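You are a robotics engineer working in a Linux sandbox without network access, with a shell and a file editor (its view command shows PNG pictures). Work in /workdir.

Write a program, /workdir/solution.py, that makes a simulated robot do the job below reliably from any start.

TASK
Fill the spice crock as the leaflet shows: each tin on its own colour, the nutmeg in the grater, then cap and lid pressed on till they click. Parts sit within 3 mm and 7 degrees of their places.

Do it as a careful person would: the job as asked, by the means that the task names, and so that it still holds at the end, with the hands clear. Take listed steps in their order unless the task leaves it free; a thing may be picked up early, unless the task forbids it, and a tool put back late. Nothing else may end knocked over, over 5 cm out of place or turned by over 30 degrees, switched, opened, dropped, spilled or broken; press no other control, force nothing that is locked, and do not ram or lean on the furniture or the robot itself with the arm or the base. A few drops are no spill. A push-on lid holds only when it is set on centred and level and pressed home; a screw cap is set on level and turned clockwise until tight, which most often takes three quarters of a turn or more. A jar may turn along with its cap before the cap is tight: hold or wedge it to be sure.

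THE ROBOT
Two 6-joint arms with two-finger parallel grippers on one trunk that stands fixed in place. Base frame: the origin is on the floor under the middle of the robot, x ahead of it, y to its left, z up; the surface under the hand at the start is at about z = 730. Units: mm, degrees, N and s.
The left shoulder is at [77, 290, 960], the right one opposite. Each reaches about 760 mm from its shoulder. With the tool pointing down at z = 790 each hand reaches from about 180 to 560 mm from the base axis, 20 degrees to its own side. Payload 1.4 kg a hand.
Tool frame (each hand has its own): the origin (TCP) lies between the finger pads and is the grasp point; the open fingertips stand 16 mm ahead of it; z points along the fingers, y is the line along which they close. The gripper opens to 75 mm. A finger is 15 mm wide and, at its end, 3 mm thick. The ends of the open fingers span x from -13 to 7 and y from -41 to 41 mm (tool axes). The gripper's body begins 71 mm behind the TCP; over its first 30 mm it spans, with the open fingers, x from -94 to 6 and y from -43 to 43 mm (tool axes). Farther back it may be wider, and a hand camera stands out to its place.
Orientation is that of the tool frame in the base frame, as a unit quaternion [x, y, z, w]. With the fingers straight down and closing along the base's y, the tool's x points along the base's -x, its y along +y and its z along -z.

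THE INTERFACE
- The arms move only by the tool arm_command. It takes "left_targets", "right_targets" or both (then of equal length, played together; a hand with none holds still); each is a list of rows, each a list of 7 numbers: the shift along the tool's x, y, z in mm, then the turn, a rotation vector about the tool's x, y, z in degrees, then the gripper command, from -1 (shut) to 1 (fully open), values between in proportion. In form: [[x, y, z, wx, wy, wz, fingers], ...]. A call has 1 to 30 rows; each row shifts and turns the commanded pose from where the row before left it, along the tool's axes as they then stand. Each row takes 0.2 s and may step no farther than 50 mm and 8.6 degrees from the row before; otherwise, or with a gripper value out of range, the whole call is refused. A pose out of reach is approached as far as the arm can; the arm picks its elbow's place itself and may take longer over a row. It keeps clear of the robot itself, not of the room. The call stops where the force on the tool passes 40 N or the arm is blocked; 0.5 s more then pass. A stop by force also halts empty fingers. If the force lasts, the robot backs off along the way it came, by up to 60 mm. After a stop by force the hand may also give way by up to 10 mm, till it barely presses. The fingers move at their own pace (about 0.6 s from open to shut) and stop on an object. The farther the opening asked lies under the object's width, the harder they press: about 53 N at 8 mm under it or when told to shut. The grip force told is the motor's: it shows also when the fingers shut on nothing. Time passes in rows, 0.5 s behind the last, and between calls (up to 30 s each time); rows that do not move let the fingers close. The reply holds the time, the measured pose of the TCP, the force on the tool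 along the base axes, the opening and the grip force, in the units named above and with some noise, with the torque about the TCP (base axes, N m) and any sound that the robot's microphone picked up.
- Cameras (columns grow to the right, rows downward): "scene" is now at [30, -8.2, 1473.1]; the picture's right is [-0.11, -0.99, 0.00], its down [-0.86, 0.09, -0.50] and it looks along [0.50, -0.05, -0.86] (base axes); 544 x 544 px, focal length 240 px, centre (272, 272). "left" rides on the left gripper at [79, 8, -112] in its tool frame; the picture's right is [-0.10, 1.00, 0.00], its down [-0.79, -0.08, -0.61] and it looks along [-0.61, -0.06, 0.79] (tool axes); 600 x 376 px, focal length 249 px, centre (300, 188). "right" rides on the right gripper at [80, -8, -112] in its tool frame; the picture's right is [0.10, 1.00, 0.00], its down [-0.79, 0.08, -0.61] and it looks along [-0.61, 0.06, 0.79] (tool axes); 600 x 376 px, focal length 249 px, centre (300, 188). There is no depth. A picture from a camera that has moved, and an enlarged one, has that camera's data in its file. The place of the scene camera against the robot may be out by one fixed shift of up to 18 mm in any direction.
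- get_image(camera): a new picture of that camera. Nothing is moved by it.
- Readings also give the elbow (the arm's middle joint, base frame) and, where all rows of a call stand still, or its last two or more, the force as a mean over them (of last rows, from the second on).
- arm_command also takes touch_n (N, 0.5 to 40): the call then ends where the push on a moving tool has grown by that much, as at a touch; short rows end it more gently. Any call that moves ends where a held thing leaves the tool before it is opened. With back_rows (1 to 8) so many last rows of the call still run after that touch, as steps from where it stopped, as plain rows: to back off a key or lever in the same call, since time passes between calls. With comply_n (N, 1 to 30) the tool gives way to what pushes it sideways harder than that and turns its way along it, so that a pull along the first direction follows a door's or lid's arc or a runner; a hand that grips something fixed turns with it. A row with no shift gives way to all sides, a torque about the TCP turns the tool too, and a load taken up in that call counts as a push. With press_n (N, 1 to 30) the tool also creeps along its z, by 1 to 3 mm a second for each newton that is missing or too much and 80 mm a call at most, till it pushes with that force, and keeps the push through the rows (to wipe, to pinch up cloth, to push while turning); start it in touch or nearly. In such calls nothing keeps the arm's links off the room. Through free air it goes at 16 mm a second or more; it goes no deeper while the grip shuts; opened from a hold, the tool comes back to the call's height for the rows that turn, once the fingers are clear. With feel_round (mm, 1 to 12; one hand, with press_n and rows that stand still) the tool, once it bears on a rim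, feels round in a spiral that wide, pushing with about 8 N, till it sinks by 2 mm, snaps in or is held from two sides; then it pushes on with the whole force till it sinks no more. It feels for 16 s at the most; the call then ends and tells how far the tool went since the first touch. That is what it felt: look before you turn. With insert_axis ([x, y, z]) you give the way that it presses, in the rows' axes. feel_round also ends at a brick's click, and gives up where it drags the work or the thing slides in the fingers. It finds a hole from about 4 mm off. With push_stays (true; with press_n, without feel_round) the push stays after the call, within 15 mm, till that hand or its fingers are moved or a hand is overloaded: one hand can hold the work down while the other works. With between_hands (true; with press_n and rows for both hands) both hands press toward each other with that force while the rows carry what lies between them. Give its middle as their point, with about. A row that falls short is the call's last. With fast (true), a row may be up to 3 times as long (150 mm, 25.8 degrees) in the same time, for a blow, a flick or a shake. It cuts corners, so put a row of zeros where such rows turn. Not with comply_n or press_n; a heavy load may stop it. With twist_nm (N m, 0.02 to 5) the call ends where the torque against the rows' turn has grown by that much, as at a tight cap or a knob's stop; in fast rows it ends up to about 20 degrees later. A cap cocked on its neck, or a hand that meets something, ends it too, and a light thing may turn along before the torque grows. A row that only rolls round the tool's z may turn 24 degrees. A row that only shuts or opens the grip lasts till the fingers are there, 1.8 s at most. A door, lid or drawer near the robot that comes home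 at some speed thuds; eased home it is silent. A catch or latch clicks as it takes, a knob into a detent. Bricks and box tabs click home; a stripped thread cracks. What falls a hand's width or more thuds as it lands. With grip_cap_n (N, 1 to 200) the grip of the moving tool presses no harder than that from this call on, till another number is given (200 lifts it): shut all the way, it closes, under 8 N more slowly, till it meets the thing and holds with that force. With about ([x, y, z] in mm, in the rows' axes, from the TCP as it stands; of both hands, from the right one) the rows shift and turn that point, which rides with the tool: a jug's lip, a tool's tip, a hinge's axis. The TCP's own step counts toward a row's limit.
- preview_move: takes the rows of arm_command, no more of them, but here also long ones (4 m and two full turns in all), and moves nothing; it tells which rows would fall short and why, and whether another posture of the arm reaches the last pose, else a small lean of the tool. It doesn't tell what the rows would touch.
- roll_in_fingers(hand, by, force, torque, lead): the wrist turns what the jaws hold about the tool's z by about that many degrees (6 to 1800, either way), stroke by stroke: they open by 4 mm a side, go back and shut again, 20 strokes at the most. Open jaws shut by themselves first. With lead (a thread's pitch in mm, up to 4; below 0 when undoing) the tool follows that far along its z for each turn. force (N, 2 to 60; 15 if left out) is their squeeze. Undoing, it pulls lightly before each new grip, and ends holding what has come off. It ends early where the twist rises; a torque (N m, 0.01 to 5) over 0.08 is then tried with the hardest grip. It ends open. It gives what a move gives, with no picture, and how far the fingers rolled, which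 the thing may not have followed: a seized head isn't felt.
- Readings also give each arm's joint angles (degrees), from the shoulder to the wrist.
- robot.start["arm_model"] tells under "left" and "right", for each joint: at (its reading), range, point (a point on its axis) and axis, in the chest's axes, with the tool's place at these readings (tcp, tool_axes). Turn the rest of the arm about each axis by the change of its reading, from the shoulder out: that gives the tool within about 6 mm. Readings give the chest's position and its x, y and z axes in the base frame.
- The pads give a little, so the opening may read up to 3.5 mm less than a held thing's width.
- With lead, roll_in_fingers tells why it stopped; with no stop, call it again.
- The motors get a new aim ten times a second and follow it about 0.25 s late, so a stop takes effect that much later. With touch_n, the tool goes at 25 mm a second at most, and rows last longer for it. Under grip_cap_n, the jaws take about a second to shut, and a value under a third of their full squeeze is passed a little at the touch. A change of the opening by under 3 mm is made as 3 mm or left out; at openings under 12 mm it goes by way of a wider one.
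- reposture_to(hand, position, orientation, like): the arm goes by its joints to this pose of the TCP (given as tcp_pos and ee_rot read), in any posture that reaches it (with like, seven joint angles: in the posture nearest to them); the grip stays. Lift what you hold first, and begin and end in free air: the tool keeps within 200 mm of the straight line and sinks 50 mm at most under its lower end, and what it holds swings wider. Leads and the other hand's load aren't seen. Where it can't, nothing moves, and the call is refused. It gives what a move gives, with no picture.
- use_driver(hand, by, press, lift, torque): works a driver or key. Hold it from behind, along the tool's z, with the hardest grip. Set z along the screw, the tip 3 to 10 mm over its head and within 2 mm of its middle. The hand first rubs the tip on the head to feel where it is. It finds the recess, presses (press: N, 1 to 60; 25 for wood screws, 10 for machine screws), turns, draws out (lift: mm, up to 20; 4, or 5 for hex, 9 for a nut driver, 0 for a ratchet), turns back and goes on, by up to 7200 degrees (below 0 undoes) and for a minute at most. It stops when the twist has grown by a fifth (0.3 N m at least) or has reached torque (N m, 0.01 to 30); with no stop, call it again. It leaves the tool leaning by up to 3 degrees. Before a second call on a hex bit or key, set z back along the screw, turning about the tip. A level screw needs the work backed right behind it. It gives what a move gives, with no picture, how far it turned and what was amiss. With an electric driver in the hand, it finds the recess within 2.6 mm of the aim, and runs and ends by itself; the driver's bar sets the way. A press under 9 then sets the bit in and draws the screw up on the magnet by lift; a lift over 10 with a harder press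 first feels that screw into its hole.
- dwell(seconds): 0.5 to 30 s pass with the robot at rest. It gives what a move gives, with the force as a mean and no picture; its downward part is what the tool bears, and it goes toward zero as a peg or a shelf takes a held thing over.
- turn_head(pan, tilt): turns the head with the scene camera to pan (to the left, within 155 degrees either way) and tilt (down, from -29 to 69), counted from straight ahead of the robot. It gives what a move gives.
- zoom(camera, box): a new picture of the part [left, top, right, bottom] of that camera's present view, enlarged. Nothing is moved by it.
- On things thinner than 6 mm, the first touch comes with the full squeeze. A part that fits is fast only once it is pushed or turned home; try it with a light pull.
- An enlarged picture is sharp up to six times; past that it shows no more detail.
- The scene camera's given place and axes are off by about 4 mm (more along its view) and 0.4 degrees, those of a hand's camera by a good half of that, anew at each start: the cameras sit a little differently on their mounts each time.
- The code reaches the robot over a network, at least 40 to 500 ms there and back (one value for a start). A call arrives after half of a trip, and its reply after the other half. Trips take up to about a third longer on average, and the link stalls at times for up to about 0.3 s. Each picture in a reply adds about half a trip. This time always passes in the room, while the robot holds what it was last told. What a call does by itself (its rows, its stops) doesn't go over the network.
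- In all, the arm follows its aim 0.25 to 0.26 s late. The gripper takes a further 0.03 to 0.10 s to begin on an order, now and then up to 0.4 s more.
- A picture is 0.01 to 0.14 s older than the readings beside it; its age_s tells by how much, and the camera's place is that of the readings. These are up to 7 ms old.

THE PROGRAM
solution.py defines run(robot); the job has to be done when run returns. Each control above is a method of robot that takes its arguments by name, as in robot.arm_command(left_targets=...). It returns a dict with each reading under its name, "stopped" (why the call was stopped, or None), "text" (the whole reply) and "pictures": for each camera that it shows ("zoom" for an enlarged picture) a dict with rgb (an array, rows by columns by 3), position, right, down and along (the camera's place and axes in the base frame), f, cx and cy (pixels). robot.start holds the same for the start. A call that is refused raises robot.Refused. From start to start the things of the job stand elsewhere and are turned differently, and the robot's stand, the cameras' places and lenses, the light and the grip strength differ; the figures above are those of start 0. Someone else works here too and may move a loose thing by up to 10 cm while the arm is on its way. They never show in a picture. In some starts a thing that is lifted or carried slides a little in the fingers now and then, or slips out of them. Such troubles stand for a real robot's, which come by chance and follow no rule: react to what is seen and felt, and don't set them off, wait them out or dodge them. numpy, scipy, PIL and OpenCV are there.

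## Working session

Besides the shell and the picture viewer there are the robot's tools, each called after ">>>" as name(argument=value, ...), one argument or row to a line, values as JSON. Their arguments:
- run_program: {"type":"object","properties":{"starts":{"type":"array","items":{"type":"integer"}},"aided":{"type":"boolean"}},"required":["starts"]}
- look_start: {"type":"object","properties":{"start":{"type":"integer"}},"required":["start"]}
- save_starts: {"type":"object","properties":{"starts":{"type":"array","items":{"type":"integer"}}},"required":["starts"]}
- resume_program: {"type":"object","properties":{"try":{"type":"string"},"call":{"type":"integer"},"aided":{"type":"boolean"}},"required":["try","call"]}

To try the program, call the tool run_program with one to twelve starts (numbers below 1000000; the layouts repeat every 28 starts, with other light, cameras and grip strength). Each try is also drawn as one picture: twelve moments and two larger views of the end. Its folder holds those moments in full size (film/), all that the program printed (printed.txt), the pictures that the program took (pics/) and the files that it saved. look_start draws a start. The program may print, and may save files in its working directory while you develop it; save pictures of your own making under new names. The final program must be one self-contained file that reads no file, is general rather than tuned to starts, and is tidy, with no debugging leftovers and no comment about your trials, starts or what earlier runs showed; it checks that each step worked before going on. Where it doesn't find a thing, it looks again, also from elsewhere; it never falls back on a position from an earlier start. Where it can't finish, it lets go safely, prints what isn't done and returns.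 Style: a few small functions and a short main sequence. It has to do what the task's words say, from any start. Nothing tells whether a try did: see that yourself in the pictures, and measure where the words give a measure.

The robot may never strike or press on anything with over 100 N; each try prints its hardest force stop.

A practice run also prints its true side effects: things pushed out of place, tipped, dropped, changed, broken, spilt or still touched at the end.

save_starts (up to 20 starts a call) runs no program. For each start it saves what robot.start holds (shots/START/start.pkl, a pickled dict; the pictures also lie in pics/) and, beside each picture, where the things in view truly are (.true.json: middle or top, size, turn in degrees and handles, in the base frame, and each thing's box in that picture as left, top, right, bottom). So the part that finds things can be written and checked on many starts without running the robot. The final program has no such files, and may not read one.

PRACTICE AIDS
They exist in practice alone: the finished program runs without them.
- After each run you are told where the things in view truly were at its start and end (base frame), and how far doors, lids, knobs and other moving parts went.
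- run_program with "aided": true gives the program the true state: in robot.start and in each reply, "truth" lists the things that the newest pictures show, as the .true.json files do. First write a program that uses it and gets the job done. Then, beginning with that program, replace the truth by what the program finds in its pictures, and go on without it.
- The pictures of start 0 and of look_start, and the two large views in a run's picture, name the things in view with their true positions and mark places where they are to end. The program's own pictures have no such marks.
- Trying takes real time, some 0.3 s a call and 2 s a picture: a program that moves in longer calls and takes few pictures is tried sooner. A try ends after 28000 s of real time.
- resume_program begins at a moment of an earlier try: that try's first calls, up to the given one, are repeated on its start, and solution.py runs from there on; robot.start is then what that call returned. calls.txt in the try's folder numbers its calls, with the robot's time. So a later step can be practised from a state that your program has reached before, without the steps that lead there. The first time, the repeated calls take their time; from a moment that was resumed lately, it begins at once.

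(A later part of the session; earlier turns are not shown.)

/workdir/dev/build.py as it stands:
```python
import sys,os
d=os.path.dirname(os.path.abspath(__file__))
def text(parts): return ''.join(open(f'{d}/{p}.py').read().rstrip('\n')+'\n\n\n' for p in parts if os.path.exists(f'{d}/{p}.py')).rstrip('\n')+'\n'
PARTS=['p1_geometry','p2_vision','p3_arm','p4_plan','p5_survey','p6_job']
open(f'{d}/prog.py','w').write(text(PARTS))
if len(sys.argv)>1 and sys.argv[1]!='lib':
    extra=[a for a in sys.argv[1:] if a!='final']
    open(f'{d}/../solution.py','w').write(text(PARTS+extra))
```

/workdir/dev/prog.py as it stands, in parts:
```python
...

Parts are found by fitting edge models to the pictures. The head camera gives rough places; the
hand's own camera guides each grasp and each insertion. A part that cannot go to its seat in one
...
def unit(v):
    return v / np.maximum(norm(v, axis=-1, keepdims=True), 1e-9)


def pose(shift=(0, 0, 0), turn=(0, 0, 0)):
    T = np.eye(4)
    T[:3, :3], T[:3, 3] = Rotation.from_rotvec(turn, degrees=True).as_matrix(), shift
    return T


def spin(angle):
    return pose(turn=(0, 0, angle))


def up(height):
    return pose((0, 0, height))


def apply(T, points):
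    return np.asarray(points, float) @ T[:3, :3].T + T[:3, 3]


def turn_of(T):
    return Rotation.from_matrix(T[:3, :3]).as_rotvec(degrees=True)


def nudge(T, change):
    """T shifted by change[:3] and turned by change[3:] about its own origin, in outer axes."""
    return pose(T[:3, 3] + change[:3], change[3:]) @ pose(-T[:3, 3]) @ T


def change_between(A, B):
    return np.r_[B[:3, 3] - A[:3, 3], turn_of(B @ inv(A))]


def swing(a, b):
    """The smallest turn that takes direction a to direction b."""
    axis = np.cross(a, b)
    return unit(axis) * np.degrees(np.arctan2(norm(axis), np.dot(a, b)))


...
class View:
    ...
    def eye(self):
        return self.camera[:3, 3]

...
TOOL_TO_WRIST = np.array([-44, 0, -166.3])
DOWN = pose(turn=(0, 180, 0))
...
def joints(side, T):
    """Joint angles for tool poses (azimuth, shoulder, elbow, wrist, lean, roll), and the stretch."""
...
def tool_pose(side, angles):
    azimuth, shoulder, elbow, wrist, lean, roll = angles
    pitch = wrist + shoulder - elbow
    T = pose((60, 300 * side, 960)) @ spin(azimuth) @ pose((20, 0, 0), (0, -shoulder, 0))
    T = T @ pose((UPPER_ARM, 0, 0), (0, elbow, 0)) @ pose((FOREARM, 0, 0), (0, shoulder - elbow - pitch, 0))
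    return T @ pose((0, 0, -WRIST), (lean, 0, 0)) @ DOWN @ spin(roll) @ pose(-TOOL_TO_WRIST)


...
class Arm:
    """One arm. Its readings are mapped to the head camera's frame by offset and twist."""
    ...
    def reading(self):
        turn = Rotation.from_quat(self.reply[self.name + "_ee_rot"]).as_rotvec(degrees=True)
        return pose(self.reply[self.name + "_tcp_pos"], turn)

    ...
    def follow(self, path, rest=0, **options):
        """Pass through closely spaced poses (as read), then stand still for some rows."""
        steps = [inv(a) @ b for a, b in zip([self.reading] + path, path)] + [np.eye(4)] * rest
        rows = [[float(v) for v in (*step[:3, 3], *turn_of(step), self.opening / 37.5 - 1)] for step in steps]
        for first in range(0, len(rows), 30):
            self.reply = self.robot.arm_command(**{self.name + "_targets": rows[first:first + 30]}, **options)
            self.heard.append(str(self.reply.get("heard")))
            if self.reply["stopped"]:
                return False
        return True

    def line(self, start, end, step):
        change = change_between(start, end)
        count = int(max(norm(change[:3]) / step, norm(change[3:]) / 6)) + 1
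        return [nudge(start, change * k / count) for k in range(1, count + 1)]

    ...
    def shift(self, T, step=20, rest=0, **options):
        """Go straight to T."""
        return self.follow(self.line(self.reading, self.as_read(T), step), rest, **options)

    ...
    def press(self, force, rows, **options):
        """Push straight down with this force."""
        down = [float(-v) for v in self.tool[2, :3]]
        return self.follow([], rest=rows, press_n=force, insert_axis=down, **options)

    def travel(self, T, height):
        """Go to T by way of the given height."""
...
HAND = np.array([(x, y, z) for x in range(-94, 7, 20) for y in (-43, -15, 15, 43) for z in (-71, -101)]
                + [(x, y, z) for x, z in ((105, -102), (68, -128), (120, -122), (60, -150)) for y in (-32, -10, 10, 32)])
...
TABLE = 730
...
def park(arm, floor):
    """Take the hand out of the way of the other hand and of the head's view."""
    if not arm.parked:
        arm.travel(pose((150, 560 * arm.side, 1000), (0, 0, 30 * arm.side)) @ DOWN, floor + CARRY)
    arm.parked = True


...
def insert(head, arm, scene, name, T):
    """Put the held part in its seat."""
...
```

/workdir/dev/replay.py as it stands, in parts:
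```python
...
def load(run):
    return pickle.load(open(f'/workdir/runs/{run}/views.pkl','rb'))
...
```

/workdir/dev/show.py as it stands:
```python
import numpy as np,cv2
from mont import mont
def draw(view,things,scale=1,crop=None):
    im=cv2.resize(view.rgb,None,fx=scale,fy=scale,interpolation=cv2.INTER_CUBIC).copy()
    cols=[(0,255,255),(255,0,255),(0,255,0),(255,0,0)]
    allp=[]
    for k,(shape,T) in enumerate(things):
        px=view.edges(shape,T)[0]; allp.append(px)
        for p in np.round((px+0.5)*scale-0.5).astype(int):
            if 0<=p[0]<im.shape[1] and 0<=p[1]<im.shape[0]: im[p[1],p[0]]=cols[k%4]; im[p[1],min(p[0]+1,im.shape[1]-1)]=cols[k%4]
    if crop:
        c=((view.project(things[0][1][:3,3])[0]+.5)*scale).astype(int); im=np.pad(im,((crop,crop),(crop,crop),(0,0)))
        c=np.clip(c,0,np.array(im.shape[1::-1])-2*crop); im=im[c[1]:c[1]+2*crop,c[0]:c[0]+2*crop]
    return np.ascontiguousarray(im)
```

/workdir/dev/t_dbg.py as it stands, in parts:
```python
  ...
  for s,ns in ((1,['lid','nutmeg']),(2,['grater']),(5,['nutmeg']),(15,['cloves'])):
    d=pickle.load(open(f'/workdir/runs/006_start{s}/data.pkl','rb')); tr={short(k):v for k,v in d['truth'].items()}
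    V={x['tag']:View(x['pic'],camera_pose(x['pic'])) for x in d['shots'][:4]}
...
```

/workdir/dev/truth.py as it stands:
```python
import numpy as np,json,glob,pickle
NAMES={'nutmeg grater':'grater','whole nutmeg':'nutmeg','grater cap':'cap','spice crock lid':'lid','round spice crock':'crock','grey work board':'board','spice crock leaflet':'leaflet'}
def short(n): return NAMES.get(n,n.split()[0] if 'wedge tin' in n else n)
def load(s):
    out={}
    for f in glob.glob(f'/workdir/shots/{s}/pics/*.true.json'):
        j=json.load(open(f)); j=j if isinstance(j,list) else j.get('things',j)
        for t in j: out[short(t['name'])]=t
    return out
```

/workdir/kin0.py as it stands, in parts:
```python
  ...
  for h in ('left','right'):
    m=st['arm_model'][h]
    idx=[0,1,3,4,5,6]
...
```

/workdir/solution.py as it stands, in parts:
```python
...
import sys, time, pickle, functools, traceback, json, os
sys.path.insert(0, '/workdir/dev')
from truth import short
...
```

View /workdir/runs/013_start14/film.png

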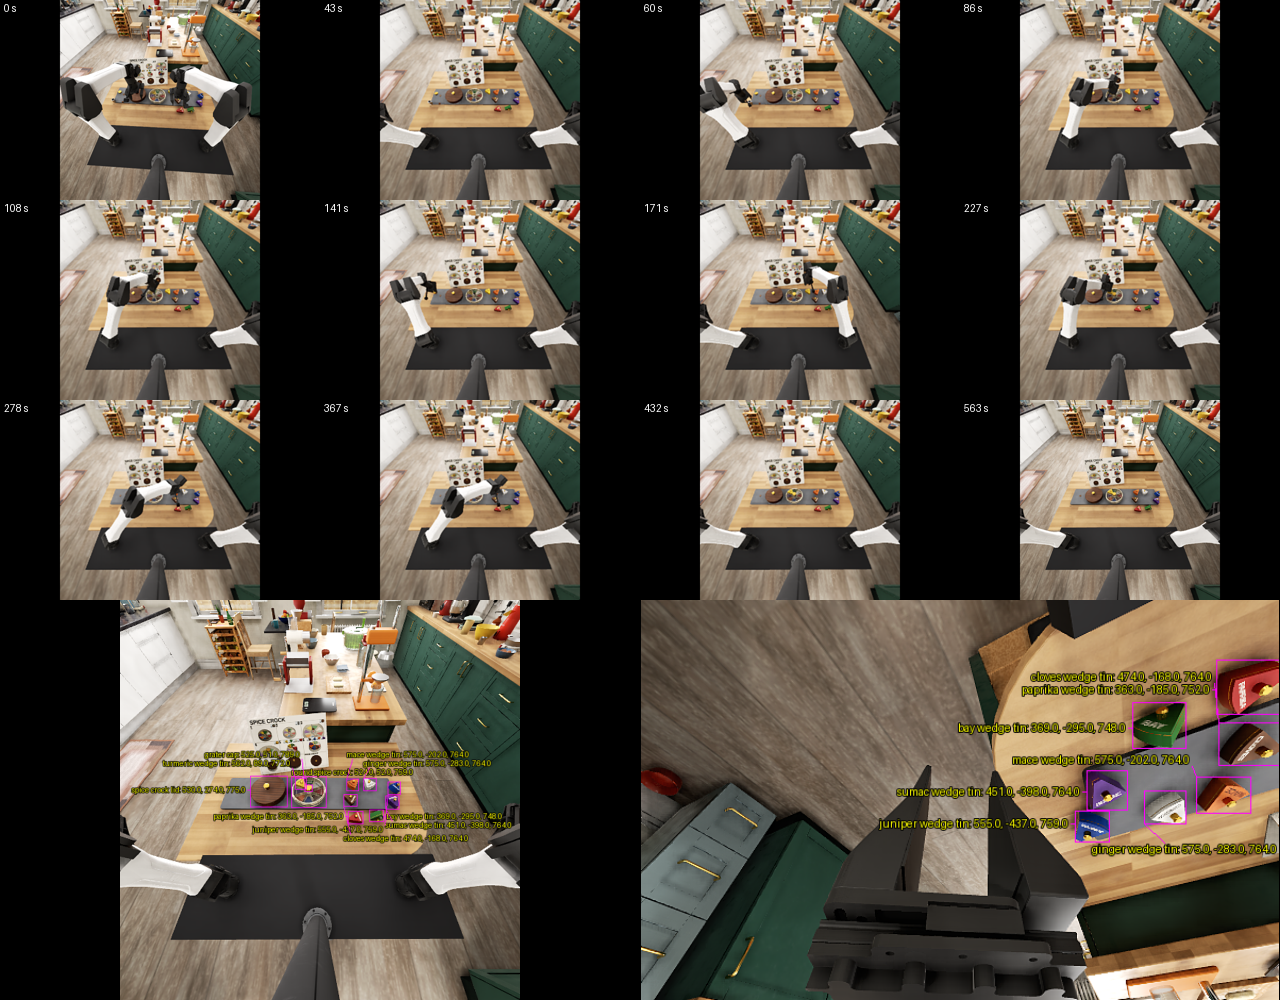

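```bash
cd /workdir
python3 dev/build.py lib
cat > dev/exp1.py <<'E'
import sys, pickle
sys.path.insert(0,'/workdir/dev')
from prog import *
np.set_printoptions(precision=1, suppress=True, linewidth=200)
def rows_of(start, path, g=0):
    steps=[inv(a)@b for a,b in zip([start]+path,path)]
    return [[float(v) for v in (*s[:3,3],*turn_of(s),g)] for s in steps]
def run(robot):
    log=open('log.txt','w',buffering=1)
    for j in robot.start['arm_model']['left']['joints'] if 'joints' in robot.start['arm_model']['left'] else robot.start['arm_model']['left'].items(): print(j,file=log)
    arms=Arm(robot,'left',1),Arm(robot,'right',-1)
    for a in arms: park(a,TABLE)
    L=arms[0]
    L.travel(tool_pose(1,[0,50,80,60,0,0]),880)
    for q in ([-68,16,36,62,31,-72],[-68,25,40,62,31,-72],[-68,45,70,62,0,0],[-60,16,36,62,31,-72],[-50,16,36,62,31,-72],[0,16,36,62,31,-72],[0,16,36,62,0,0],[-80,45,70,62,0,0],[-90,55,70,62,0,0],[50,21,55,-2,-35,-36],[36,63,131,105,-29,31]):
        a=joints(1,L.reading)[0]
        path=[tool_pose(1,x) for x in np.linspace(a,q,9)[1:]]
        r=robot.preview_move(left_targets=rows_of(L.reading,path))
        print(q,path[-1][:3,3],{k:v for k,v in r.items() if k not in('text','pictures')},file=log)
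    print(r['text'],file=log)
    # compliance
    data=[]
    for arm,xy,lean in ((L,(300,150),0),(L,(380,60),35),(arms[1],(370,-40),30),(arms[1],(260,-300),0)):
        for o in arms:
            if o is not arm: park(o,TABLE)
        out=unit(np.array([xy[0]-60,xy[1]-300*arm.side,0.]))
        T=pose((*xy,775),swing((1,0,0),out))@pose(turn=(0,-lean,0))@DOWN
        arm.opening=0
        arm.travel(T,880)
        arm.press(4,rows=14)
        T0=arm.reading; cmd=T0
        arm.follow([],rest=2)
        q0=joints(arm.side,T0)[0]
        for d in list(range(0,40,3)):
            P=up(-d)@T0
            r=robot.arm_command(**{arm.name+'_targets':rows_of(cmd,[P,P,P],-1)}); cmd=P; arm.reply=r
            F=np.array(r[arm.name+'_mean force']); 
            print(arm.name,d,change_between(T0,arm.reading),F,r[arm.name+'_wrist_torque'],joints(arm.side,P)[0]-joints(arm.side,arm.reading)[0],r['stopped'],file=log)
            data.append((arm.side,P,arm.reading,F,r[arm.name+'_wrist_torque']))
            if F[2]>27 or r['stopped']: break
        r=robot.arm_command(**{arm.name+'_targets':rows_of(cmd,[up(-d/2)@T0,T0,up(30)@T0],-1)}); arm.reply=r
    pickle.dump(data,open('data.pkl','wb'))
E
cp dev/exp1.py solution.py
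```

```text
(no output)
```

>>> run_program(
  starts=[14],
)

```text
start 14: the program crashed; ended at 89 s after 52 calls; force stops 0; side effects: none; picture: runs/014_start14/film.png
truly, at the start (base frame, mm): round spice crock middle [524.0, 52.0, 759.0], turned -90.0 degrees; paprika wedge tin middle [363.0, -185.0, 752.0], turned -77.0 degrees; ginger wedge tin middle [575.0, -283.0, 764.0], turned -150.0 degrees; bay wedge tin middle [369.0, -295.0, 748.0], turned -86.0 degrees; turmeric wedge tin middle [576.0, -106.0, 764.0], turned 24.0 degrees; sumac wedge tin middle [451.0, -398.0, 764.0], turned 14.0 degrees; mace wedge tin middle [575.0, -202.0, 764.0], turned 135.0 degrees; juniper wedge tin middle [555.0, -437.0, 759.0], turned 144.0 degrees; cloves wedge tin middle [474.0, -168.0, 764.0], turned -122.0 degrees; nutmeg grater middle [437.0, 506.0, 763.0], turned -169.0 degrees; whole nutmeg middle [429.0, 413.0, 752.0], turned 148.0 degrees; grater cap middle [563.0, 488.0, 749.0], turned -78.0 degrees; spice crock lid middle [530.0, 274.0, 775.0], turned -90.0 degrees; grey work board middle [528.0, 52.0, 738.0], turned -90.0 degrees
truly, at the end (base frame, mm): round spice crock middle [524.0, 52.0, 759.0], turned -90.0 degrees; paprika wedge tin middle [363.0, -185.0, 752.0], turned -77.0 degrees; ginger wedge tin middle [575.0, -283.0, 764.0], turned -150.0 degrees; bay wedge tin middle [369.0, -295.0, 748.0], turned -86.0 degrees; turmeric wedge tin middle [576.0, -106.0, 764.0], turned 24.0 degrees; sumac wedge tin middle [451.0, -398.0, 764.0], turned 14.0 degrees; mace wedge tin middle [575.0, -202.0, 764.0], turned 135.0 degrees; juniper wedge tin middle [555.0, -437.0, 759.0], turned 144.0 degrees; cloves wedge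 tin middle [474.0, -168.0, 764.0], turned -122.0 degrees; nutmeg grater middle [437.0, 506.0, 763.0], turned -169.0 degrees; whole nutmeg middle [429.0, 413.0, 752.0], turned 148.0 degrees; grater cap middle [563.0, 488.0, 749.0], turned -78.0 degrees; spice crock lid middle [529.0, 276.0, 775.0], turned -90.0 degrees; grey work board middle [528.0, 52.0, 738.0], turned -90.0 degrees
Traceback (most recent call last):
  File "solution.py", line 37, in run
    F=np.array(r[arm.name+'_mean force']);
               ~^^^^^^^^^^^^^^^^^^^^^^^^
KeyError: 'right_mean force'
```

```bash
cd /workdir; cut -c1-700 runs/014_start14/log.txt
```

```text
('at', [17.7, 15.6, 0.0, 90.44, 73.57, 89.49, 17.12])
('range', [[-148.0, 173.0], [-88.0, 118.0], [0.0, 0.0], [2.0, 175.0], [-88.0, 88.0], [2.0, 178.0], [-118.0, 118.0]])
('point', [[60.0, 300.0, -40.9], [79.0, 293.9, 0.0], [79.0, 293.9, 0.0], [146.7, 272.3, 254.3], [386.8, 195.7, 244.3], [424.9, 183.6, 170.6], [387.4, 195.2, 135.0]])
('axis', [[0.0, 0.0, -1.0], [0.304, 0.9527, 0.0], [0.0, 0.0, 0.0], [0.304, 0.9527, 0.0], [0.304, 0.9527, 0.0], [0.9526, -0.304, 0.0069], [-0.0039, 0.0105, 0.9999]])
('slides', [False, False, False, False, False, False, False])
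('tcp', [343.9, 194.3, 3.8])
('tool_axes', [[-0.9999, 0.0101, -0.004], [0.0101, 0.9999, -0.0105], [0.0039, -0.0105, -0.9999]])
[-68, 16, 36, 62, 31, -72] [ 353.4 -293.3  760.5] {'stopped': None, 'every row is in reach': ''}
[-68, 25, 40, 62, 31, -72] [ 356.3 -300.5  834. ] {'stopped': None, 'every row is in reach': ''}
[-68, 45, 70, 62, 0, 0] [ 264.1 -205.1  821.7] {'stopped': None, 'every row is in reach': ''}
[-60, 16, 36, 62, 31, -72] [ 433.1 -246.7  760.5] {'stopped': None, 'every row is in reach': ''}
[-50, 16, 36, 62, 31, -72] [ 522.4 -173.6  760.5] {'stopped': None, 'every row is in reach': ''}
[0, 16, 36, 62, 31, -72] [720.  349.8 760.5] {'stopped': None, 'every row is in reach': ''}
[0, 16, 36, 62, 0, 0] [698.9 300.  738.5] {'stopped': None, 'every row is in reach': ''}
[-80, 45, 70, 62, 0, 0] [ 154.6 -236.4  821.7] {'stopped': None, 'left hand would fall short': "row 8 (row 8: the arm would meet the robot's body; short by 77.0 mm and 8.0 degrees; no clear posture reaches the last pose from here)"}
[-90, 55, 70, 62, 0, 0] [  60.  -260.8  914.9] {'stopped': None, 'left hand would fall short': 'row 8 (row 8: the arm would meet the other arm; short by 89.0 mm and 10.0 degrees; no clear posture reaches the last pose from here)'}
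[50, 21, 55, -2, -35, -36] [362.6 479.3 776.4] {'stopped': None, 'every row is in reach': ''}
[36, 63, 131, 105, -29, 31] [373.1 452.4 754.7] {'stopped': None, 'every row is in reach': ''}
every row is in reach
left 0 [ 0.   0.4 -0.4 -0.   0.   0.1] [0.3 0.3 1.9] [0.01, 0.03, -0.06] [-0.1  0.  -0.1 -0.1  0.   0. ] None
left 3 [ 0.3 -0.1 -3.4 -0.  -0.  -0. ] [-1.   1.2  2.1] [-0.06, 0.08, 0.0] [-0.   0.1  0.1 -0.   0.  -0. ] None
left 6 [ 0.7  0.3 -6.1 -0.   0.   0.1] [0.2 0.1 1.9] [0.0, 0.06, -0.05] [-0.1  0.1  0.1  0.   0.  -0. ] None
left 9 [-0.4 -0.2 -9.8 -0.  -0.  -0. ] [0.1 0.3 2.8] [0.0, 0.09, -0.01] [ 0.1  0.1 -0.1 -0.2 -0.   0.1] None
left 12 [ -0.6  -0.1 -10.3   0.3   0.    0. ] [-0.9  1.6 11.2] [-0.04, 0.02, -0.07] [ 0.2 -0.2  0.1  0.5 -0.2  0.2] None
left 15 [ -0.5   0.6 -10.8   0.3   0.3   0.1] [ 0.   0.5 19.8] [-0.01, 0.04, -0.06] [ 0.  -0.6  0.3  1.3 -0.1  0.1] None
left 18 [ -2.8   1.9 -12.    0.7   0.9   0.1] [ 1.2 -0.6 28.1] [-0.04, 0.06, -0.04] [ 0.  -0.7  0.5  2.3 -0.1  0.1] None
left 0 [ 0.1 -0.1  0.  -0.  -0.  -0. ] [-10.4   6.8  21.3] [0.02, 0.01, 0.06] [ 0.  0.  0.  0. -0.  0.] None
left 3 [-0.5  0.2 -1.2  0.1  0.1  0. ] [-13.8   9.8  32.5] [0.05, 0.09, 0.01] [ 0.1 -0.4  0.   0.6 -0.1  0. ] None
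right 0 [ 0.   0.  -0.1 -0.  -0.   0. ] [-6.1 -4.3 16.2] [-0.14, 0.04, 0.02] [ 0.  0. -0. -0.  0.  0.] None
right 3 [-0.2  0.2 -1.  -0.   0.1  0. ] [-8.7 -7.3 24.7] [-0.15, 0.11, 0.01] [-0.  -0.3  0.1  0.6 -0.  -0. ] None
right 6 [-0.8 -0.4 -2.4 -0.2  0.2 -0. ] [-10.2  -8.   31.8] [-0.21, 0.15, 0.01] [-0.  -0.7  0.1  1.1  0.1 -0.1] None
right 0 [ 0.1  0.  -0.3 -0.  -0.1  0. ] [-0.3 -0.1  2.1] [0.03, 0.03, 0.02] [-0.  -0.  -0.1 -0.2 -0.   0. ] None
right 3 [-0.4 -0.2 -2.3 -0.  -0.1  0. ] [-0.2 -0.   2.4] [0.06, 0.04, 0.0] [ 0.  -0.3 -0.2  0.   0.   0. ] None
right 6 [ 0.  -0.2 -5.5 -0.  -0.1  0. ] [-0.1  0.   2.1] [0.04, 0.07, 0.03] [ 0.  -0.2 -0.1  0.   0.   0. ] None
right 9 [ 0.  -0.1 -8.7 -0.  -0.1  0. ] [-0.2  0.2  1.8] [0.01, 0.02, 0.01] [ 0.  -0.2 -0.1 -0.1  0.   0. ] None
right 12 [ -0.2  -0.3 -11.7  -0.   -0.1   0. ] [0.  0.4 2. ] [0.04, 0.04, -0.03] [ 0.1 -0.2 -0.2 -0.1  0.   0.1] None
right 15 [ -0.1  -0.3 -15.1   0.   -0.    0. ] [-1.   0.2  2.1] [0.08, 0.03, 0.0] [ 0.1  0.  -0.  -0.   0.   0.1] None
right 18 [ -0.1  -0.2 -16.8  -0.   -0.1   0. ] [-0.7 -0.2  2.4] [0.02, 0.03, 0.01] [ 0.  -0.4 -0.1  0.2  0.   0. ] None
right 21 [ -0.1  -0.2 -16.8  -0.   -0.1   0. ] [-0.5 -0.   2.2] [0.03, 0.01, 0.06] [ 0.  -1.1 -0.   1.   0.   0. ] None
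right 24 [ -0.2  -0.2 -16.9  -0.   -0.1   0. ] [-0.7  0.1  1.8] [0.03, 0.03, -0.01] [ 0.  -1.8  0.   1.8  0.   0. ] None
```

```bash
cd /workdir; cat > dev/exp2.py <<'E'
import sys, pickle
sys.path.insert(0,'/workdir/dev')
from prog import *
np.set_printoptions(precision=1, suppress=True, linewidth=200)
def rows_of(start, path, g=0):
    steps=[inv(a)@b for a,b in zip([start]+path,path)]
    return [[float(v) for v in (*s[:3,3],*turn_of(s),g)] for s in steps]
def run(robot):
    r=robot.start
    print(r['text'][:900])
    T=pose(r['left_tcp_pos'],Rotation.from_quat(r['left_ee_rot']).as_rotvec(degrees=True))
    print(joints(1,T))
    for d in ((0,0,-10),(10,0,0),(0,10,0),(20,0,-60)):
        p=robot.preview_move(left_targets=rows_of(T,[pose(d)@T]))
        print(d,p['text'])
E
cp dev/exp2.py solution.py
```

```text
(no output)
```

>>> resume_program(
  try="013_start14",
  call=118,
)

```text
start 14: the program ran to its end; ended at 239 s after 4 calls; force stops 0; side effects: none; picture: runs/015_start14/film.png
truly, at the start (base frame, mm): round spice crock middle [524.0, 52.0, 759.0], turned -90.0 degrees; paprika wedge tin middle [363.0, -185.0, 752.0], turned -77.0 degrees; ginger wedge tin middle [575.0, -283.0, 764.0], turned -150.0 degrees; bay wedge tin middle [369.0, -295.0, 748.0], turned -86.0 degrees; turmeric wedge tin middle [576.0, -106.0, 764.0], turned 24.0 degrees; sumac wedge tin middle [451.0, -398.0, 764.0], turned 14.0 degrees; mace wedge tin middle [575.0, -202.0, 764.0], turned 135.0 degrees; juniper wedge tin middle [555.0, -437.0, 759.0], turned 144.0 degrees; cloves wedge tin middle [474.0, -168.0, 764.0], turned -122.0 degrees; nutmeg grater middle [437.0, 506.0, 763.0], turned -169.0 degrees; whole nutmeg middle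 [429.0, 413.0, 752.0], turned 148.0 degrees; grater cap middle [563.0, 488.0, 749.0], turned -78.0 degrees; spice crock lid middle [530.0, 274.0, 775.0], turned -90.0 degrees; grey work board middle [528.0, 52.0, 738.0], turned -90.0 degrees
truly, at the end (base frame, mm): round spice crock middle [524.0, 52.0, 759.0], turned -90.0 degrees; paprika wedge tin middle [363.0, -185.0, 752.0], turned -77.0 degrees; ginger wedge tin middle [575.0, -283.0, 764.0], turned -150.0 degrees; bay wedge tin middle [369.0, -295.0, 748.0], turned -86.0 degrees; turmeric wedge tin middle [562.0, 89.0, 772.0], turned 43.0 degrees; sumac wedge tin middle [451.0, -398.0, 764.0], turned 14.0 degrees; mace wedge tin middle [575.0, -202.0, 764.0], turned 135.0 degrees; juniper wedge tin middle [555.0, -437.0, 759.0], turned 144.0 degrees; cloves wedge tin middle [474.0, -168.0, 764.0], turned -122.0 degrees; nutmeg grater middle [525.0, 51.0, 771.0], turned 114.0 degrees; whole nutmeg middle [526.0, 51.0, 764.0], turned 101.0 degrees; grater cap middle [525.0, 51.0, 789.0], turned -113.0 degrees; spice crock lid middle [530.0, 274.0, 775.0], turned -90.0 degrees; grey work board middle [528.0, 52.0, 738.0], turned -90.0 degrees
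time: 238.2
left_tcp_pos: [314.2, -293.9, 848.3]
left_ee_rot: [-0.108, 0.902, -0.236, 0.345]
left_force: [-1.6, 4.9, 1.1]
left_wrist_torque: [0.05, 0.09, -0.07]
left_width: 33.9
left_grip_force: 0.0
left_joint angles: [71.4, 61.9, 0.0, 52.5, 25.6, 121.7, 73.3]
left_elbow: [140.9, 59.9, 1085.1]
left hand out of reach, approached as far as the arm can: row 1 (row 1: the arm would meet the robot's body; short by 16.0 mm and 0.0 degrees)
right_tcp_pos: [153.4, -554.0, 1005.6]
right_ee_rot: [0.293, 0.954, -0.006, 0.056]
right_force: [0.2, -0.5, 0.4]
right_wrist_torque: [-0.05, 0.03, -0.05]
right_width: 34.0
right_grip_force: 0.2
right_joint angles: [-67.5, 3.5, 0.0, 94.4, 77.4, 85.4, -33.3]
right_elbow: [74.1, -334.0, 1223.0]
left joints allow a turn about the tool's z of: [0.0, -40.0]
chest position: [0.2, -0.0, 960.1]
chest axes: [[1.0, 0.0, 0.0], [0.0, 1.0, 0.0], [0.0, 0.0, 1.0]]
head pan,
(array([-71.4,  28.2,  38.7,  50.7,  31.8, -73.2]), np.float64(487.01300276564325))
(0, 0, -10) left hand would fall short: row 1 (row 1: the arm would meet the robot's body; short by 10.0 mm and 0.0 degrees; no clear posture reaches the last pose from here; it does with the tool turned by [-8.0, 5.0, -11.0] degrees about the base axes)
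(10, 0, 0) every row is in reach
(0, 10, 0) left hand would fall short: row 1 (row 1: the arm would meet the robot's body; short by 10.0 mm and 0.0 degrees; no clear posture reaches the last pose from here; it does with the tool turned by [-8.0, 5.0, -11.0] degrees about the base axes)
(20, 0, -60) left hand would fall short: row 1 (row 1: the arm would meet the robot's body; short by 63.0 mm and 0.0 degrees; another posture of the arm reaches the last pose)
```

```bash
cd /workdir; grep -v "board" runs/013_start2/log.txt | cut -c1-230 | awk '/insert left cap/{f=1} f' | head -16
cat > dev/exp1.py <<'E'
import sys, pickle
sys.path.insert(0,'/workdir/dev')
from prog import *
np.set_printoptions(precision=1, suppress=True, linewidth=200)
def rows_of(start, path, g=0):
    steps=[inv(a)@b for a,b in zip([start]+path,path)]
    return [[float(v) for v in (*s[:3,3],*turn_of(s),g)] for s in steps]
K=np.array([400,470,310,30,30,30])
def run(robot):
    log=open('log.txt','w',buffering=1)
    arms=Arm(robot,'left',1),Arm(robot,'right',-1)
    for a in arms: park(a,TABLE)
    L=arms[0]
    L.travel(tool_pose(1,[0,50,80,60,0,0]),880)
    rng=np.random.default_rng(0); probes=[]
    while len(probes)<260:
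        q=rng.uniform([-78,15,30,-4,-60,-105],[60,100,135,120,60,105])
        T=tool_pose(1,q)
        if not (745<T[2,3]<830 and 230<T[0,3]<420 and T[2,2]<-0.55): continue
        hand=apply(T,HAND)
        if not 90<hand[:,0].min()<230: continue
        a=joints(1,L.reading)[0]
        hi=joints(1,up(120)@T)[0]
        path=[tool_pose(1,x) for x in np.linspace(a,hi,5)[1:]]+[up(60)@T,T]
        r=robot.preview_move(left_targets=rows_of(L.reading,path))
        probes.append((q,r['text']))
    data=[]
    for arm,xy,lean,roll in ((L,(380,-30),35,0),(L,(370,60),25,40),(arms[1],(370,-20),40,-20),(arms[1],(340,-60),20,30)):
        for o in arms:
            if o is not arm: park(o,TABLE)
        out=unit(np.array([xy[0]-60,xy[1]-300*arm.side,0.]))
        T=pose((*xy,775),swing((1,0,0),out))@spin(roll)@pose(turn=(0,-lean,0))@DOWN
        arm.opening=0
        arm.travel(T,900)
        arm.follow(arm.line(arm.reading,up(-45)@arm.reading,1.6),touch_n=3)
        print('touch',arm.reply['stopped'],arm.reading[:3,3],arm.reply[arm.name+'_force'],file=log)
        arm.follow([],rest=2)
        T0=arm.reading; cmd=T0
        q0=joints(arm.side,T0)[0]
        J=np.array([(tool_pose(arm.side,q0+0.01*e)-tool_pose(arm.side,q0))[:3,3]/np.radians(0.01)/1000 for e in np.eye(6)])
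        for F in [(0,0,0),(0,0,6),(0,0,12),(0,0,18),(4,0,18),(0,4,18),(-4,0,18),(0,-4,18),(0,0,24),(0,0,28),(0,0,14),(0,0,0)]:
            P=tool_pose(arm.side,q0-np.degrees(J@F/K))
            r=robot.arm_command(**{arm.name+'_targets':rows_of(cmd,[nudge(cmd,change_between(cmd,P)/2),P,P,P],-1)}); cmd=P; arm.reply=r
            G=np.array(r.get(arm.name+'_mean force',r[arm.name+'_force']))
            print(arm.name,F,change_between(T0,arm.reading),G,r[arm.name+'_wrist_torque'],joints(arm.side,P)[0]-joints(arm.side,arm.reading)[0],r['stopped'],file=log)
            data.append((arm.side,P,arm.reading,G,r[arm.name+'_wrist_torque'],T0))
            if r['stopped']: break
        arm.shift(up(40)@arm.tool)
    pickle.dump((probes,data),open('data.pkl','wb'))
E
cp dev/exp1.py solution.py
```

```text
[160] insert left cap call 74
  aim err [-6.9  0.9 16.7  0.1  1.3  0. ]
  approach -> off [ 0.7 -0.3  2.  -0.8  0.2  0.6] F[-1.1, -1.2, 1.8]
  v26 cap 0.73 [485.1  -1.8 800.9] tilt1.0 yaw-34.0 moved [ 0.1  0.  -0.   0.1  0.3 -0.1]
  v26 crock 0.41 [485.3  -3.4 739. ] tilt0.1 yaw45.6 moved [ 2.1 -1.5 -3.6 -0.2 -0.3  0.4]
  aim err [-0.2  1.6  3.8 -0.6  0.8  0. ]
  aim err [-0.2  1.6 10.8 -0.6  0.8  0. ]
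  shift -> off [-2.1  0.5  0.8  0.2  0.3 -0.2] F[-2.4, 1.8, 1.5]
  shift -> off [ 1.5 -1.2  0.8  0.1 -0.6 -0.2] F[0.4, 0.4, 1.8]
  shift -> off [ 2.4  0.3  0.2  0.2 -0.6  0.2] F[-1.2, 1.2, 0.4]
  shift -> off [ 2.6  0.5  0.2 -0.2 -0.7  0.2] F[3.1, -2.5, 0.5]
  reach -> off [ 2.6  0.5  0.2 -0.2 -0.7  0.2] F[3.1, -2.5, 0.5]
  CMD 82 {'press_n': 6} stopped: None {} F [-2.5, 2.1, 8.0] w 36.9 [475.2, -6.7, 803.9]
  CMD 83 {'press_n': 28} stopped: None {} F [-5.9, 3.7, 19.2] w 36.9 [494.2, -18.1, 782.9]
  CMD 84 {'press_n': 6, 'feel_round': 4} stopped: None {'the left tool went since the first touch': [-12.3, 6.8, 0.1]} F [1.8, 0.4, 6.5] w 36.9 [480.7, -14.3, 784.6]
  CMD 85 {'press_n': 28} stopped: None {} F [1.0, -0.1, 15.3] w 36.9 [493.7, -20.2, 772.7]
```

>>> run_program(
  starts=[14],
)

```text
start 14: the program ran to its end; ended at 159 s after 329 calls; force stops 0; side effects: none; picture: runs/016_start14/film.png
truly, at the start (base frame, mm): round spice crock middle [524.0, 52.0, 759.0], turned -90.0 degrees; paprika wedge tin middle [363.0, -185.0, 752.0], turned -77.0 degrees; ginger wedge tin middle [575.0, -283.0, 764.0], turned -150.0 degrees; bay wedge tin middle [369.0, -295.0, 748.0], turned -86.0 degrees; turmeric wedge tin middle [576.0, -106.0, 764.0], turned 24.0 degrees; sumac wedge tin middle [451.0, -398.0, 764.0], turned 14.0 degrees; mace wedge tin middle [575.0, -202.0, 764.0], turned 135.0 degrees; juniper wedge tin middle [555.0, -437.0, 759.0], turned 144.0 degrees; cloves wedge tin middle [474.0, -168.0, 764.0], turned -122.0 degrees; nutmeg grater middle [437.0, 506.0, 763.0], turned -169.0 degrees; whole nutmeg middle [429.0, 413.0, 752.0], turned 148.0 degrees; grater cap middle [563.0, 488.0, 749.0], turned -78.0 degrees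; spice crock lid middle [530.0, 274.0, 775.0], turned -90.0 degrees; grey work board middle [528.0, 52.0, 738.0], turned -90.0 degrees
truly, at the end (base frame, mm): round spice crock middle [524.0, 52.0, 759.0], turned -90.0 degrees; paprika wedge tin middle [363.0, -185.0, 752.0], turned -77.0 degrees; ginger wedge tin middle [575.0, -283.0, 764.0], turned -150.0 degrees; bay wedge tin middle [369.0, -295.0, 748.0], turned -86.0 degrees; turmeric wedge tin middle [576.0, -106.0, 764.0], turned 24.0 degrees; mace wedge tin middle [575.0, -202.0, 764.0], turned 135.0 degrees; cloves wedge tin middle [474.0, -168.0, 764.0], turned -122.0 degrees; nutmeg grater middle [437.0, 506.0, 763.0], turned -169.0 degrees; whole nutmeg middle [429.0, 413.0, 752.0], turned 148.0 degrees; grater cap middle [563.0, 488.0, 749.0], turned -78.0 degrees; spice crock lid middle [529.0, 275.0, 775.0], turned -90.0 degrees; grey work board middle [528.0, 52.0, 738.0], turned -90.0 degrees
```

```bash
cd /workdir; cut -c1-200 runs/016_start14/log.txt | head -54
cat > /tmp/k.py <<'E'
import sys,pickle; sys.path.insert(0,'/workdir/dev')
from prog import *
np.set_printoptions(precision=2, suppress=True, linewidth=200)
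probes,data=pickle.load(open('/workdir/runs/016_start14/data.pkl','rb'))
X=[];Y=[]
for side,P,R,G,M,T0 in data:
    q=joints(side,R)[0]
    J=np.array([np.r_[(tool_pose(side,q+0.01*e)-tool_pose(side,q))[:3,3]/np.radians(0.01)/1000, turn_of(tool_pose(side,q+0.01*e)@inv(tool_pose(side,q)))/0.01] for e in np.eye(6)])
    X.append(np.radians(q-joints(side,P)[0])); Y.append(J@np.r_[G,M])
X=np.array(X).reshape(4,-1,6);Y=np.array(Y).reshape(4,-1,6)
X-=X.mean(1,keepdims=True);Y-=Y.mean(1,keepdims=True)
print((X*Y).sum(1)/(X*X).sum(1)); print((Y*Y).sum(1)/(X*Y).sum(1))
from collections import Counter
print(Counter(t[-120:].split('short by')[0][-40:] for q,t in probes))
res=[]
for q,t in probes:
    T=tool_pose(1,q); h=apply(T,np.r_[HAND,[TOOL_TO_WRIST]]); i=h[:,0].argmin()
    res.append((*h[i],i,'body' in t,q[0]))
res=np.array(res)
for lo in range(90,230,10):
    m=(res[:,0]>=lo)&(res[:,0]<lo+10); print(lo,m.sum(),res[m,4].sum(), np.sort(res[m&(res[:,4]>0),2]).round(), '| free', np.sort(res[m&(res[:,4]==0),2]).round()[[0,-1]] if (m&(res[:,4]==0)).any() else '')
E
python3 /tmp/k.py
```

```text
touch stopped in row 6 (left hand): the force on the tool changed by as much as was asked; the commanded pose now lies on the row's line, as far along as the tool got [383.2 -31.6 766.8] [3.1, -2.7, -
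left (0, 0, 0) [ 0.1 -0.1  0.1 -0.  -0.1  0. ] [-1.6  1.5 -0.3] [0.03, 0.03, -0.03] [ 0.  -0.  -0.1 -0.2 -0.1  0. ] None
left (0, 0, 6) [-1.9  2.7 -2.3  0.3  0.3  0.2] [ 0.5 -0.4  1.1] [-0.02, -0.01, -0.02] [-0.  -0.3 -0.2 -1.2 -0.1  0.1] None
left (0, 0, 12) [-8.   8.4 -7.7  1.6  1.5  0. ] [-0.6  0.6  1.6] [-0.04, -0.03, -0.05] [-0.  -0.5 -0.4 -1.3  0.  -0. ] None
left (0, 0, 18) [-14.4  13.7 -13.7   2.9   2.8   0.1] [-1.3  1.4  1.8] [-0.03, -0.04, -0.02] [ 0.1 -0.5 -0.4 -1.3 -0.1  0.2] None
left (4, 0, 18) [-19.7  17.1 -16.4   3.8   4.   -0.1] [-0.1  0.3  0.8] [-0.04, -0.08, -0.02] [ 0.  -0.5 -0.3 -1.2 -0.8 -0.1] None
left (0, 4, 18) [-14.5  11.6 -13.2   2.4   2.9  -0. ] [-2.2  2.5  1. ] [0.09, -0.01, 0.0] [-0.  -0.4 -0.5 -0.3 -0.6  0.1] None
left (-4, 0, 18) [ -8.4  13.  -11.5   2.7   2.1   0.8] [-2.4  2.4  1.6] [-0.04, 0.02, -0.02] [ 0.  -0.3  0.  -0.2  0.2  0.6] None
left (0, -4, 18) [-14.1  19.4 -16.3   4.2   3.5   0.7] [-0.8  0.7  2.1] [-0.07, -0.03, -0.03] [-0.  -0.2  0.4 -0.9  0.2  0.4] None
left (0, 0, 24) [-18.6  21.  -19.1   4.6   4.1   0.5] [-1.7  2.1  1.8] [-0.04, -0.08, -0.03] [-0.  -0.4 -0.1 -0.7 -0.5  0.2] None
left (0, 0, 28) [-20.2  22.6 -20.8   4.9   4.2   0.5] [1.1 0.3 3.7] [0.04, 0.04, 0.0] [ 0.  -0.5 -0.2 -1.6 -0.6  0.3] None
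left (0, 0, 14) [-13.5  14.7 -15.    3.4   2.8   0.5] [ 0.2  0.3 -1.8] [0.05, 0.02, -0.01] [ 0.1  0.1 -0.3 -0.2 -0.6  0.4] None
left (0, 0, 0) [-0.5  3.4 -1.9  0.5  0.   0.7] [ 0.  -0.4 -2.6] [0.03, 0.04, -0.01] [-0.1 -0.  -0.4 -0.1 -0.6  0.3] None
touch stopped in row 23 (left hand): the force on the tool changed by as much as was asked; the commanded pose now lies on the row's line, as far along as the tool got [366.2  61.  746.8] [0.4, -0.6, 
left (0, 0, 0) [ 0.   0.   0.  -0.  -0.   0.1] [-0.8 -0.5  1.6] [0.01, 0.01, 0.0] [-0.   0.   0.   0.  -0.   0.1] None
left (0, 0, 6) [-0.5  0.1 -0.4 -0.  -0.   0.1] [-1.4  0.2  6.6] [-0.02, -0.01, -0.02] [ 0.  -0.3  0.1 -0.6 -0.2  0.2] None
left (0, 0, 12) [-0.8  0.2 -1.2  0.1  0.1  0. ] [-1.1 -0.2 11.8] [-0.06, 0.0, -0.05] [ 0.1 -0.4  0.4 -1.  -0.4  0.1] None
left (0, 0, 18) [-1.3  0.9 -1.5  0.1  0.1  0. ] [-1.8 -0.1 16.1] [-0.03, -0.04, -0.02] [ 0.  -0.7  0.4 -1.7 -0.6  0. ] None
left (4, 0, 18) [-3.   0.1 -1.8 -0.1  0.1 -0.2] [-0.3  0.1 17.2] [-0.06, -0.01, -0.01] [ 0.1 -0.9  0.3 -3.5 -1.3  0. ] None
left (0, 4, 18) [-2.3 -1.6 -1.3 -0.3 -0.1 -0.3] [-2.6  3.6 14.1] [-0.05, 0.04, -0.05] [ 0.2 -0.8 -0.1 -1.1 -1.5 -0.2] None
left (-4, 0, 18) [-0.8  0.7 -1.4  0.1  0.   0. ] [-4.9  2.5 14.8] [-0.08, 0.06, 0.0] [ 0.2 -0.6  0.2 -0.4  0.1  0. ] None
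left (0, -4, 18) [-1.5  1.9 -1.8  0.2  0.1  0. ] [-0.7 -2.3 16.4] [-0.02, 0.03, -0.06] [ 0.1 -0.8  0.5 -2.9  0.3  0.3] None
left (0, 0, 24) [-1.9  1.2 -2.3 -0.1 -0.  -0. ] [-2.2 -0.1 20.9] [0.01, 0.01, 0.01] [ 0.  -1.1  0.2 -2.8 -0.7  0. ] None
left (0, 0, 28) [-2.2  1.4 -2.6 -0.2 -0.1 -0. ] [-2.7 -0.3 23.2] [-0.01, -0.02, 0.03] [ 0.  -1.3  0.  -3.5 -0.8 -0. ] None
left (0, 0, 14) [-1.3  0.6 -1.3  0.  -0.1 -0. ] [-3.2  2.3 13.1] [-0.05, 0.0, -0.04] [ 0.1 -0.7  0.  -1.7 -0.6  0.1] None
left (0, 0, 0) [-0.3 -0.2 -0.1 -0.1 -0.2 -0. ] [-0.5 -0.2  4.5] [-0.06, -0.02, -0.03] [ 0.1 -0.1 -0.3 -0.4 -0.1  0. ] None
touch stopped in row 16 (right hand): the force on the tool changed by as much as was asked; the commanded pose now lies on the row's line, as far along as the tool got [368.6 -21.1 753.3] [-4.0, -3.1
right (0, 0, 0) [-0.1  0.   0.1  0.   0.   0. ] [-0.6  0.4  4.5] [-0.06, 0.08, 0.03] [-0. -0. -0.  0.  0. -0.] None
right (0, 0, 6) [-1.3  0.4 -0.8 -0.1 -0.   0.1] [-2.1 -1.6  7.6] [-0.04, 0.1, 0.07] [-0.2 -0.2  0.2 -1.4  0.5 -0.1] None
right (0, 0, 12) [-1.6  0.  -1.6 -0.2  0.1  0.1] [-1.7 -0.7 12. ] [-0.1, 0.12, 0.05] [-0.2 -0.4  0.5 -2.6  0.6 -0.1] None
right (0, 0, 18) [-1.9 -0.5 -2.6 -0.1 -0.   0.1] [-3.9 -1.6 18.5] [-0.06, 0.11, 0.02] [-0.2 -0.5  0.4 -4.4  1.  -0. ] None
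right (4, 0, 18) [-3.  -0.2 -2.8 -0.1  0.1  0.2] [-2.1 -0.9 16.4] [0.0, 0.0, 0.03] [-0.1 -0.7  0.5 -5.6  1.7  0.1] None
right (0, 4, 18) [-2.1 -1.8 -2.9 -0.3  0.1 -0.1] [-2.   1.1 15.1] [-0.07, 0.07, 0.09] [-0.3 -0.7  0.6 -5.4  0.1 -0.4] None
right (-4, 0, 18) [-0.9 -1.1 -1.8 -0.2 -0.1 -0.2] [-4.6 -0.1 14.3] [-0.03, 0.06, 0.02] [-0.3 -0.6  0.3 -3.2  0.3 -0.2] None
right (0, -4, 18) [-2.5  0.8 -2.1 -0.1 -0.   0.2] [-4.2 -3.4 16.6] [-0.08, 0.05, 0.01] [-0.2 -0.5  0.3 -3.1  1.9  0.2] None
right (0, 0, 24) [-2.7 -1.2 -3.3 -0.1  0.1 -0.1] [-4.  -0.5 20.8] [-0.11, 0.06, 0.01] [-0.2 -0.8  0.6 -5.7  1.2 -0.2] None
right (0, 0, 28) [-3.7 -1.7 -3.8 -0.   0.1 -0. ] [-3.5 -0.8 22. ] [-0.13, 0.04, 0.06] [-0.2 -1.1  0.4 -6.9  1.3 -0.2] None
right (0, 0, 14) [-1.5 -0.7 -1.8 -0.1 -0.2 -0.1] [-3.1 -0.3 13.8] [-0.13, 0.05, -0.02] [-0.2 -0.5  0.1 -3.8  0.9 -0.1] None
right (0, 0, 0) [ 2.2  2.4  1.9  0.2 -0.6 -0.2] [-2.3 -1.8  1.7] [0.03, -0.06, 0.02] [-0.2  0.   0.4 -0.1  0.5 -0.2] None
touch stopped in row 20 (right hand): the force on the tool changed by as much as was asked; the commanded pose now lies on the row's line, as far along as the tool got [336.9 -65.  750.2] [2.3, 1.0, 
right (0, 0, 0) [ 0.  0.  0. -0.  0.  0.] [-0.5 -0.   1.5] [-0.04, -0.05, -0.06] [ 0.  0.  0.  0. -0.  0.] None
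right (0, 0, 6) [ 0.  -0.6 -0.6  0.   0.  -0.1] [-1.3 -0.8  6.3] [-0.08, 0.04, -0.06] [ 0.1 -0.2  0.1 -0.5 -0.1 -0. ] None
right (0, 0, 12) [-0.6 -0.9 -1.1 -0.   0.1 -0.1] [-0.6 -0.6 10.9] [-0.13, 0.06, -0.05] [ 0.1 -0.4  0.3 -0.9 -0.2 -0. ] None
right (0, 0, 18) [-1.  -1.  -1.4 -0.   0.1 -0.1] [ 1.   0.9 14.6] [-0.21, 0.05, -0.08] [ 0.  -0.7  0.4 -1.4 -0.3 -0.1] None
right (4, 0, 18) [-2.6 -0.6 -2.  -0.1  0.5  0.2] [-0.4 -0.4 16.9] [-0.11, -0.01, -0.05] [ 0.1 -0.6  0.7 -2.5  0.3  0.3] None
right (0, 4, 18) [-0.8 -2.3 -2.  -0.2  0.3 -0.3] [-2.4  0.4 17.6] [-0.08, -0.01, -0.02] [ 0.1 -0.6  0.7 -2.3 -1.3 -0.2] None
right (-4, 0, 18) [ 0.3 -1.8 -1.7 -0.1  0.1 -0.1] [-1.8  0.3 15.7] [-0.17, 0.04, -0.04] [ 0.1 -0.5  0.3  0.1 -1.1 -0.2] None
right (0, -4, 18) [-1.4  0.3 -1.5  0.1  0.4  0.1] [-2.3 -2.7 15.5] [-0.13, 0.02, -0.05] [ 0.2 -0.5  0.4 -0.   0.4  0.1] None
right (0, 0, 24) [-1.5 -1.  -2.5 -0.1  0.5  0.1] [-1.5 -0.8 21.4] [-0.12, 0.05, -0.06] [ 0.1 -0.6  0.8 -1.4 -0.6  0.1] None
right (0, 0, 28) [-1.7 -1.4 -2.9 -0.   0.4 -0.1] [-1.4 -0.9 24.6] [-0.19, 0.04, -0.08] [ 0.1 -0.8  0.7 -2.  -0.7 -0.1] None
right (0, 0, 14) [-1.3 -0.2 -1.7 -0.1  0.5  0.2] [-2.4 -2.  15.2] [-0.04, 0.04, -0.02] [ 0.  -0.2  0.7 -0.6 -0.5  0.1] None
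right (0, 0, 0) [-0.2  0.2 -0.1  0.1  0.2  0. ] [-1.6 -1.2  2.6] [-0.03, -0.05, -0.02] [ 0.1  0.1  0.1  0.1 -0.3  0. ] None
[[-50.25 163.18  23.44  27.78   7.63   3.42]
 [-95.87 320.72 177.87  15.67  14.18  19.67]
 [147.09 403.03 207.98  14.49  12.96   6.28]
 [-15.74 457.4  213.54  12.03  13.01   4.97]]
[[ -429.69   275.08  1071.71    45.97    16.73    11.21]
 [-1016.35   348.44   667.57    30.39    15.79    48.69]
 [  576.29   431.19   769.81    16.14    15.85    36.9 ]
 [-5864.17   523.54   340.95    28.17    16.2     32.73]]
Counter({'every row is in reach': 212, '4 at its end (1 is at the shoulder); ': 7, ' at its end (1 is at the shoulder); ': 3, '4.0, -17.0] degrees about the base axes)': 2, ' 11.0, 9.0] degrees about the base axes)': 2, "the arm would meet the robot's body; ": 2, '15.0, -3.0] degrees about the base axes)': 2, '23.0, -2.0] degrees about the base axes)': 1, '4.0, -10.0] degrees about the base axes)': 1, ' 8.0, -9.0] degrees about the base axes)': 1, ' 6.0, -9.0] degrees about the base axes)': 1, '5.0, -11.0] degrees about the base axes)': 1, ' 4 at its end (1 is at the shoulder); ': 1, '17.0, 24.0] degrees about the base axes)': 1, '3.0, -14.0] degrees about the base axes)': 1, '30.0, -3.0] degrees about the base axes)': 1, ', 6.0, 7.0] degrees about the base axes)': 1, ' 25.0, 0.0] degrees about the base axes)': 1, ' 8.0, 12.0] degrees about the base axes)': 1, ' 11.0, 3.0] degrees about the base axes)': 1, '13.0, -4.0] degrees about the base axes)': 1, "he arm would meet the robot's body; ": 1, ' 28.0, 6.0] degrees about the base axes)': 1, ' 14.0, 1.0] degrees about the base axes)': 1, ' 15.0, 2.0] degrees about the base axes)': 1, '11.0, -8.0] degrees about the base axes)': 1, ' 27.0, 3.0] degrees about the base axes)': 1, '10.0, -9.0] degrees about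 the base axes)': 1, '10.0, -7.0] degrees about the base axes)': 1, ' 12.0, 8.0] degrees about the base axes)': 1, '25.0, 16.0] degrees about the base axes)': 1, " the arm would meet the robot's body; ": 1, ', 9.0, 9.0] degrees about the base axes)': 1, ', 2.0, 5.0] degrees about the base axes)': 1, '1.0, -18.0] degrees about the base axes)': 1, ' 13.0, 3.0] degrees about the base axes)': 1, ' 9.0, -5.0] degrees about the base axes)': 1})
90 6 3.0 [812. 845. 855.] | free [849. 911.]
100 11 7.0 [773. 785. 792. 828. 829. 838. 847.] | free [874. 906.]
110 8 3.0 [844. 854. 866.] | free [869. 930.]
120 13 5.0 [804. 828. 855. 859. 882.] | free [849. 934.]
130 16 5.0 [819. 821. 834. 857. 871.] | free [795. 935.]
140 23 7.0 [779. 793. 816. 840. 843. 857. 871.] | free [777. 949.]
150 16 3.0 [825. 830. 838.] | free [737. 936.]
160 18 2.0 [806. 874.] | free [805. 941.]
170 19 0.0 [] | free [813. 958.]
180 18 0.0 [] | free [761. 965.]
190 16 0.0 [] | free [788. 947.]
200 34 0.0 [] | free [802. 977.]
210 33 0.0 [] | free [769. 927.]
220 29 0.0 [] | free [772. 954.]
```

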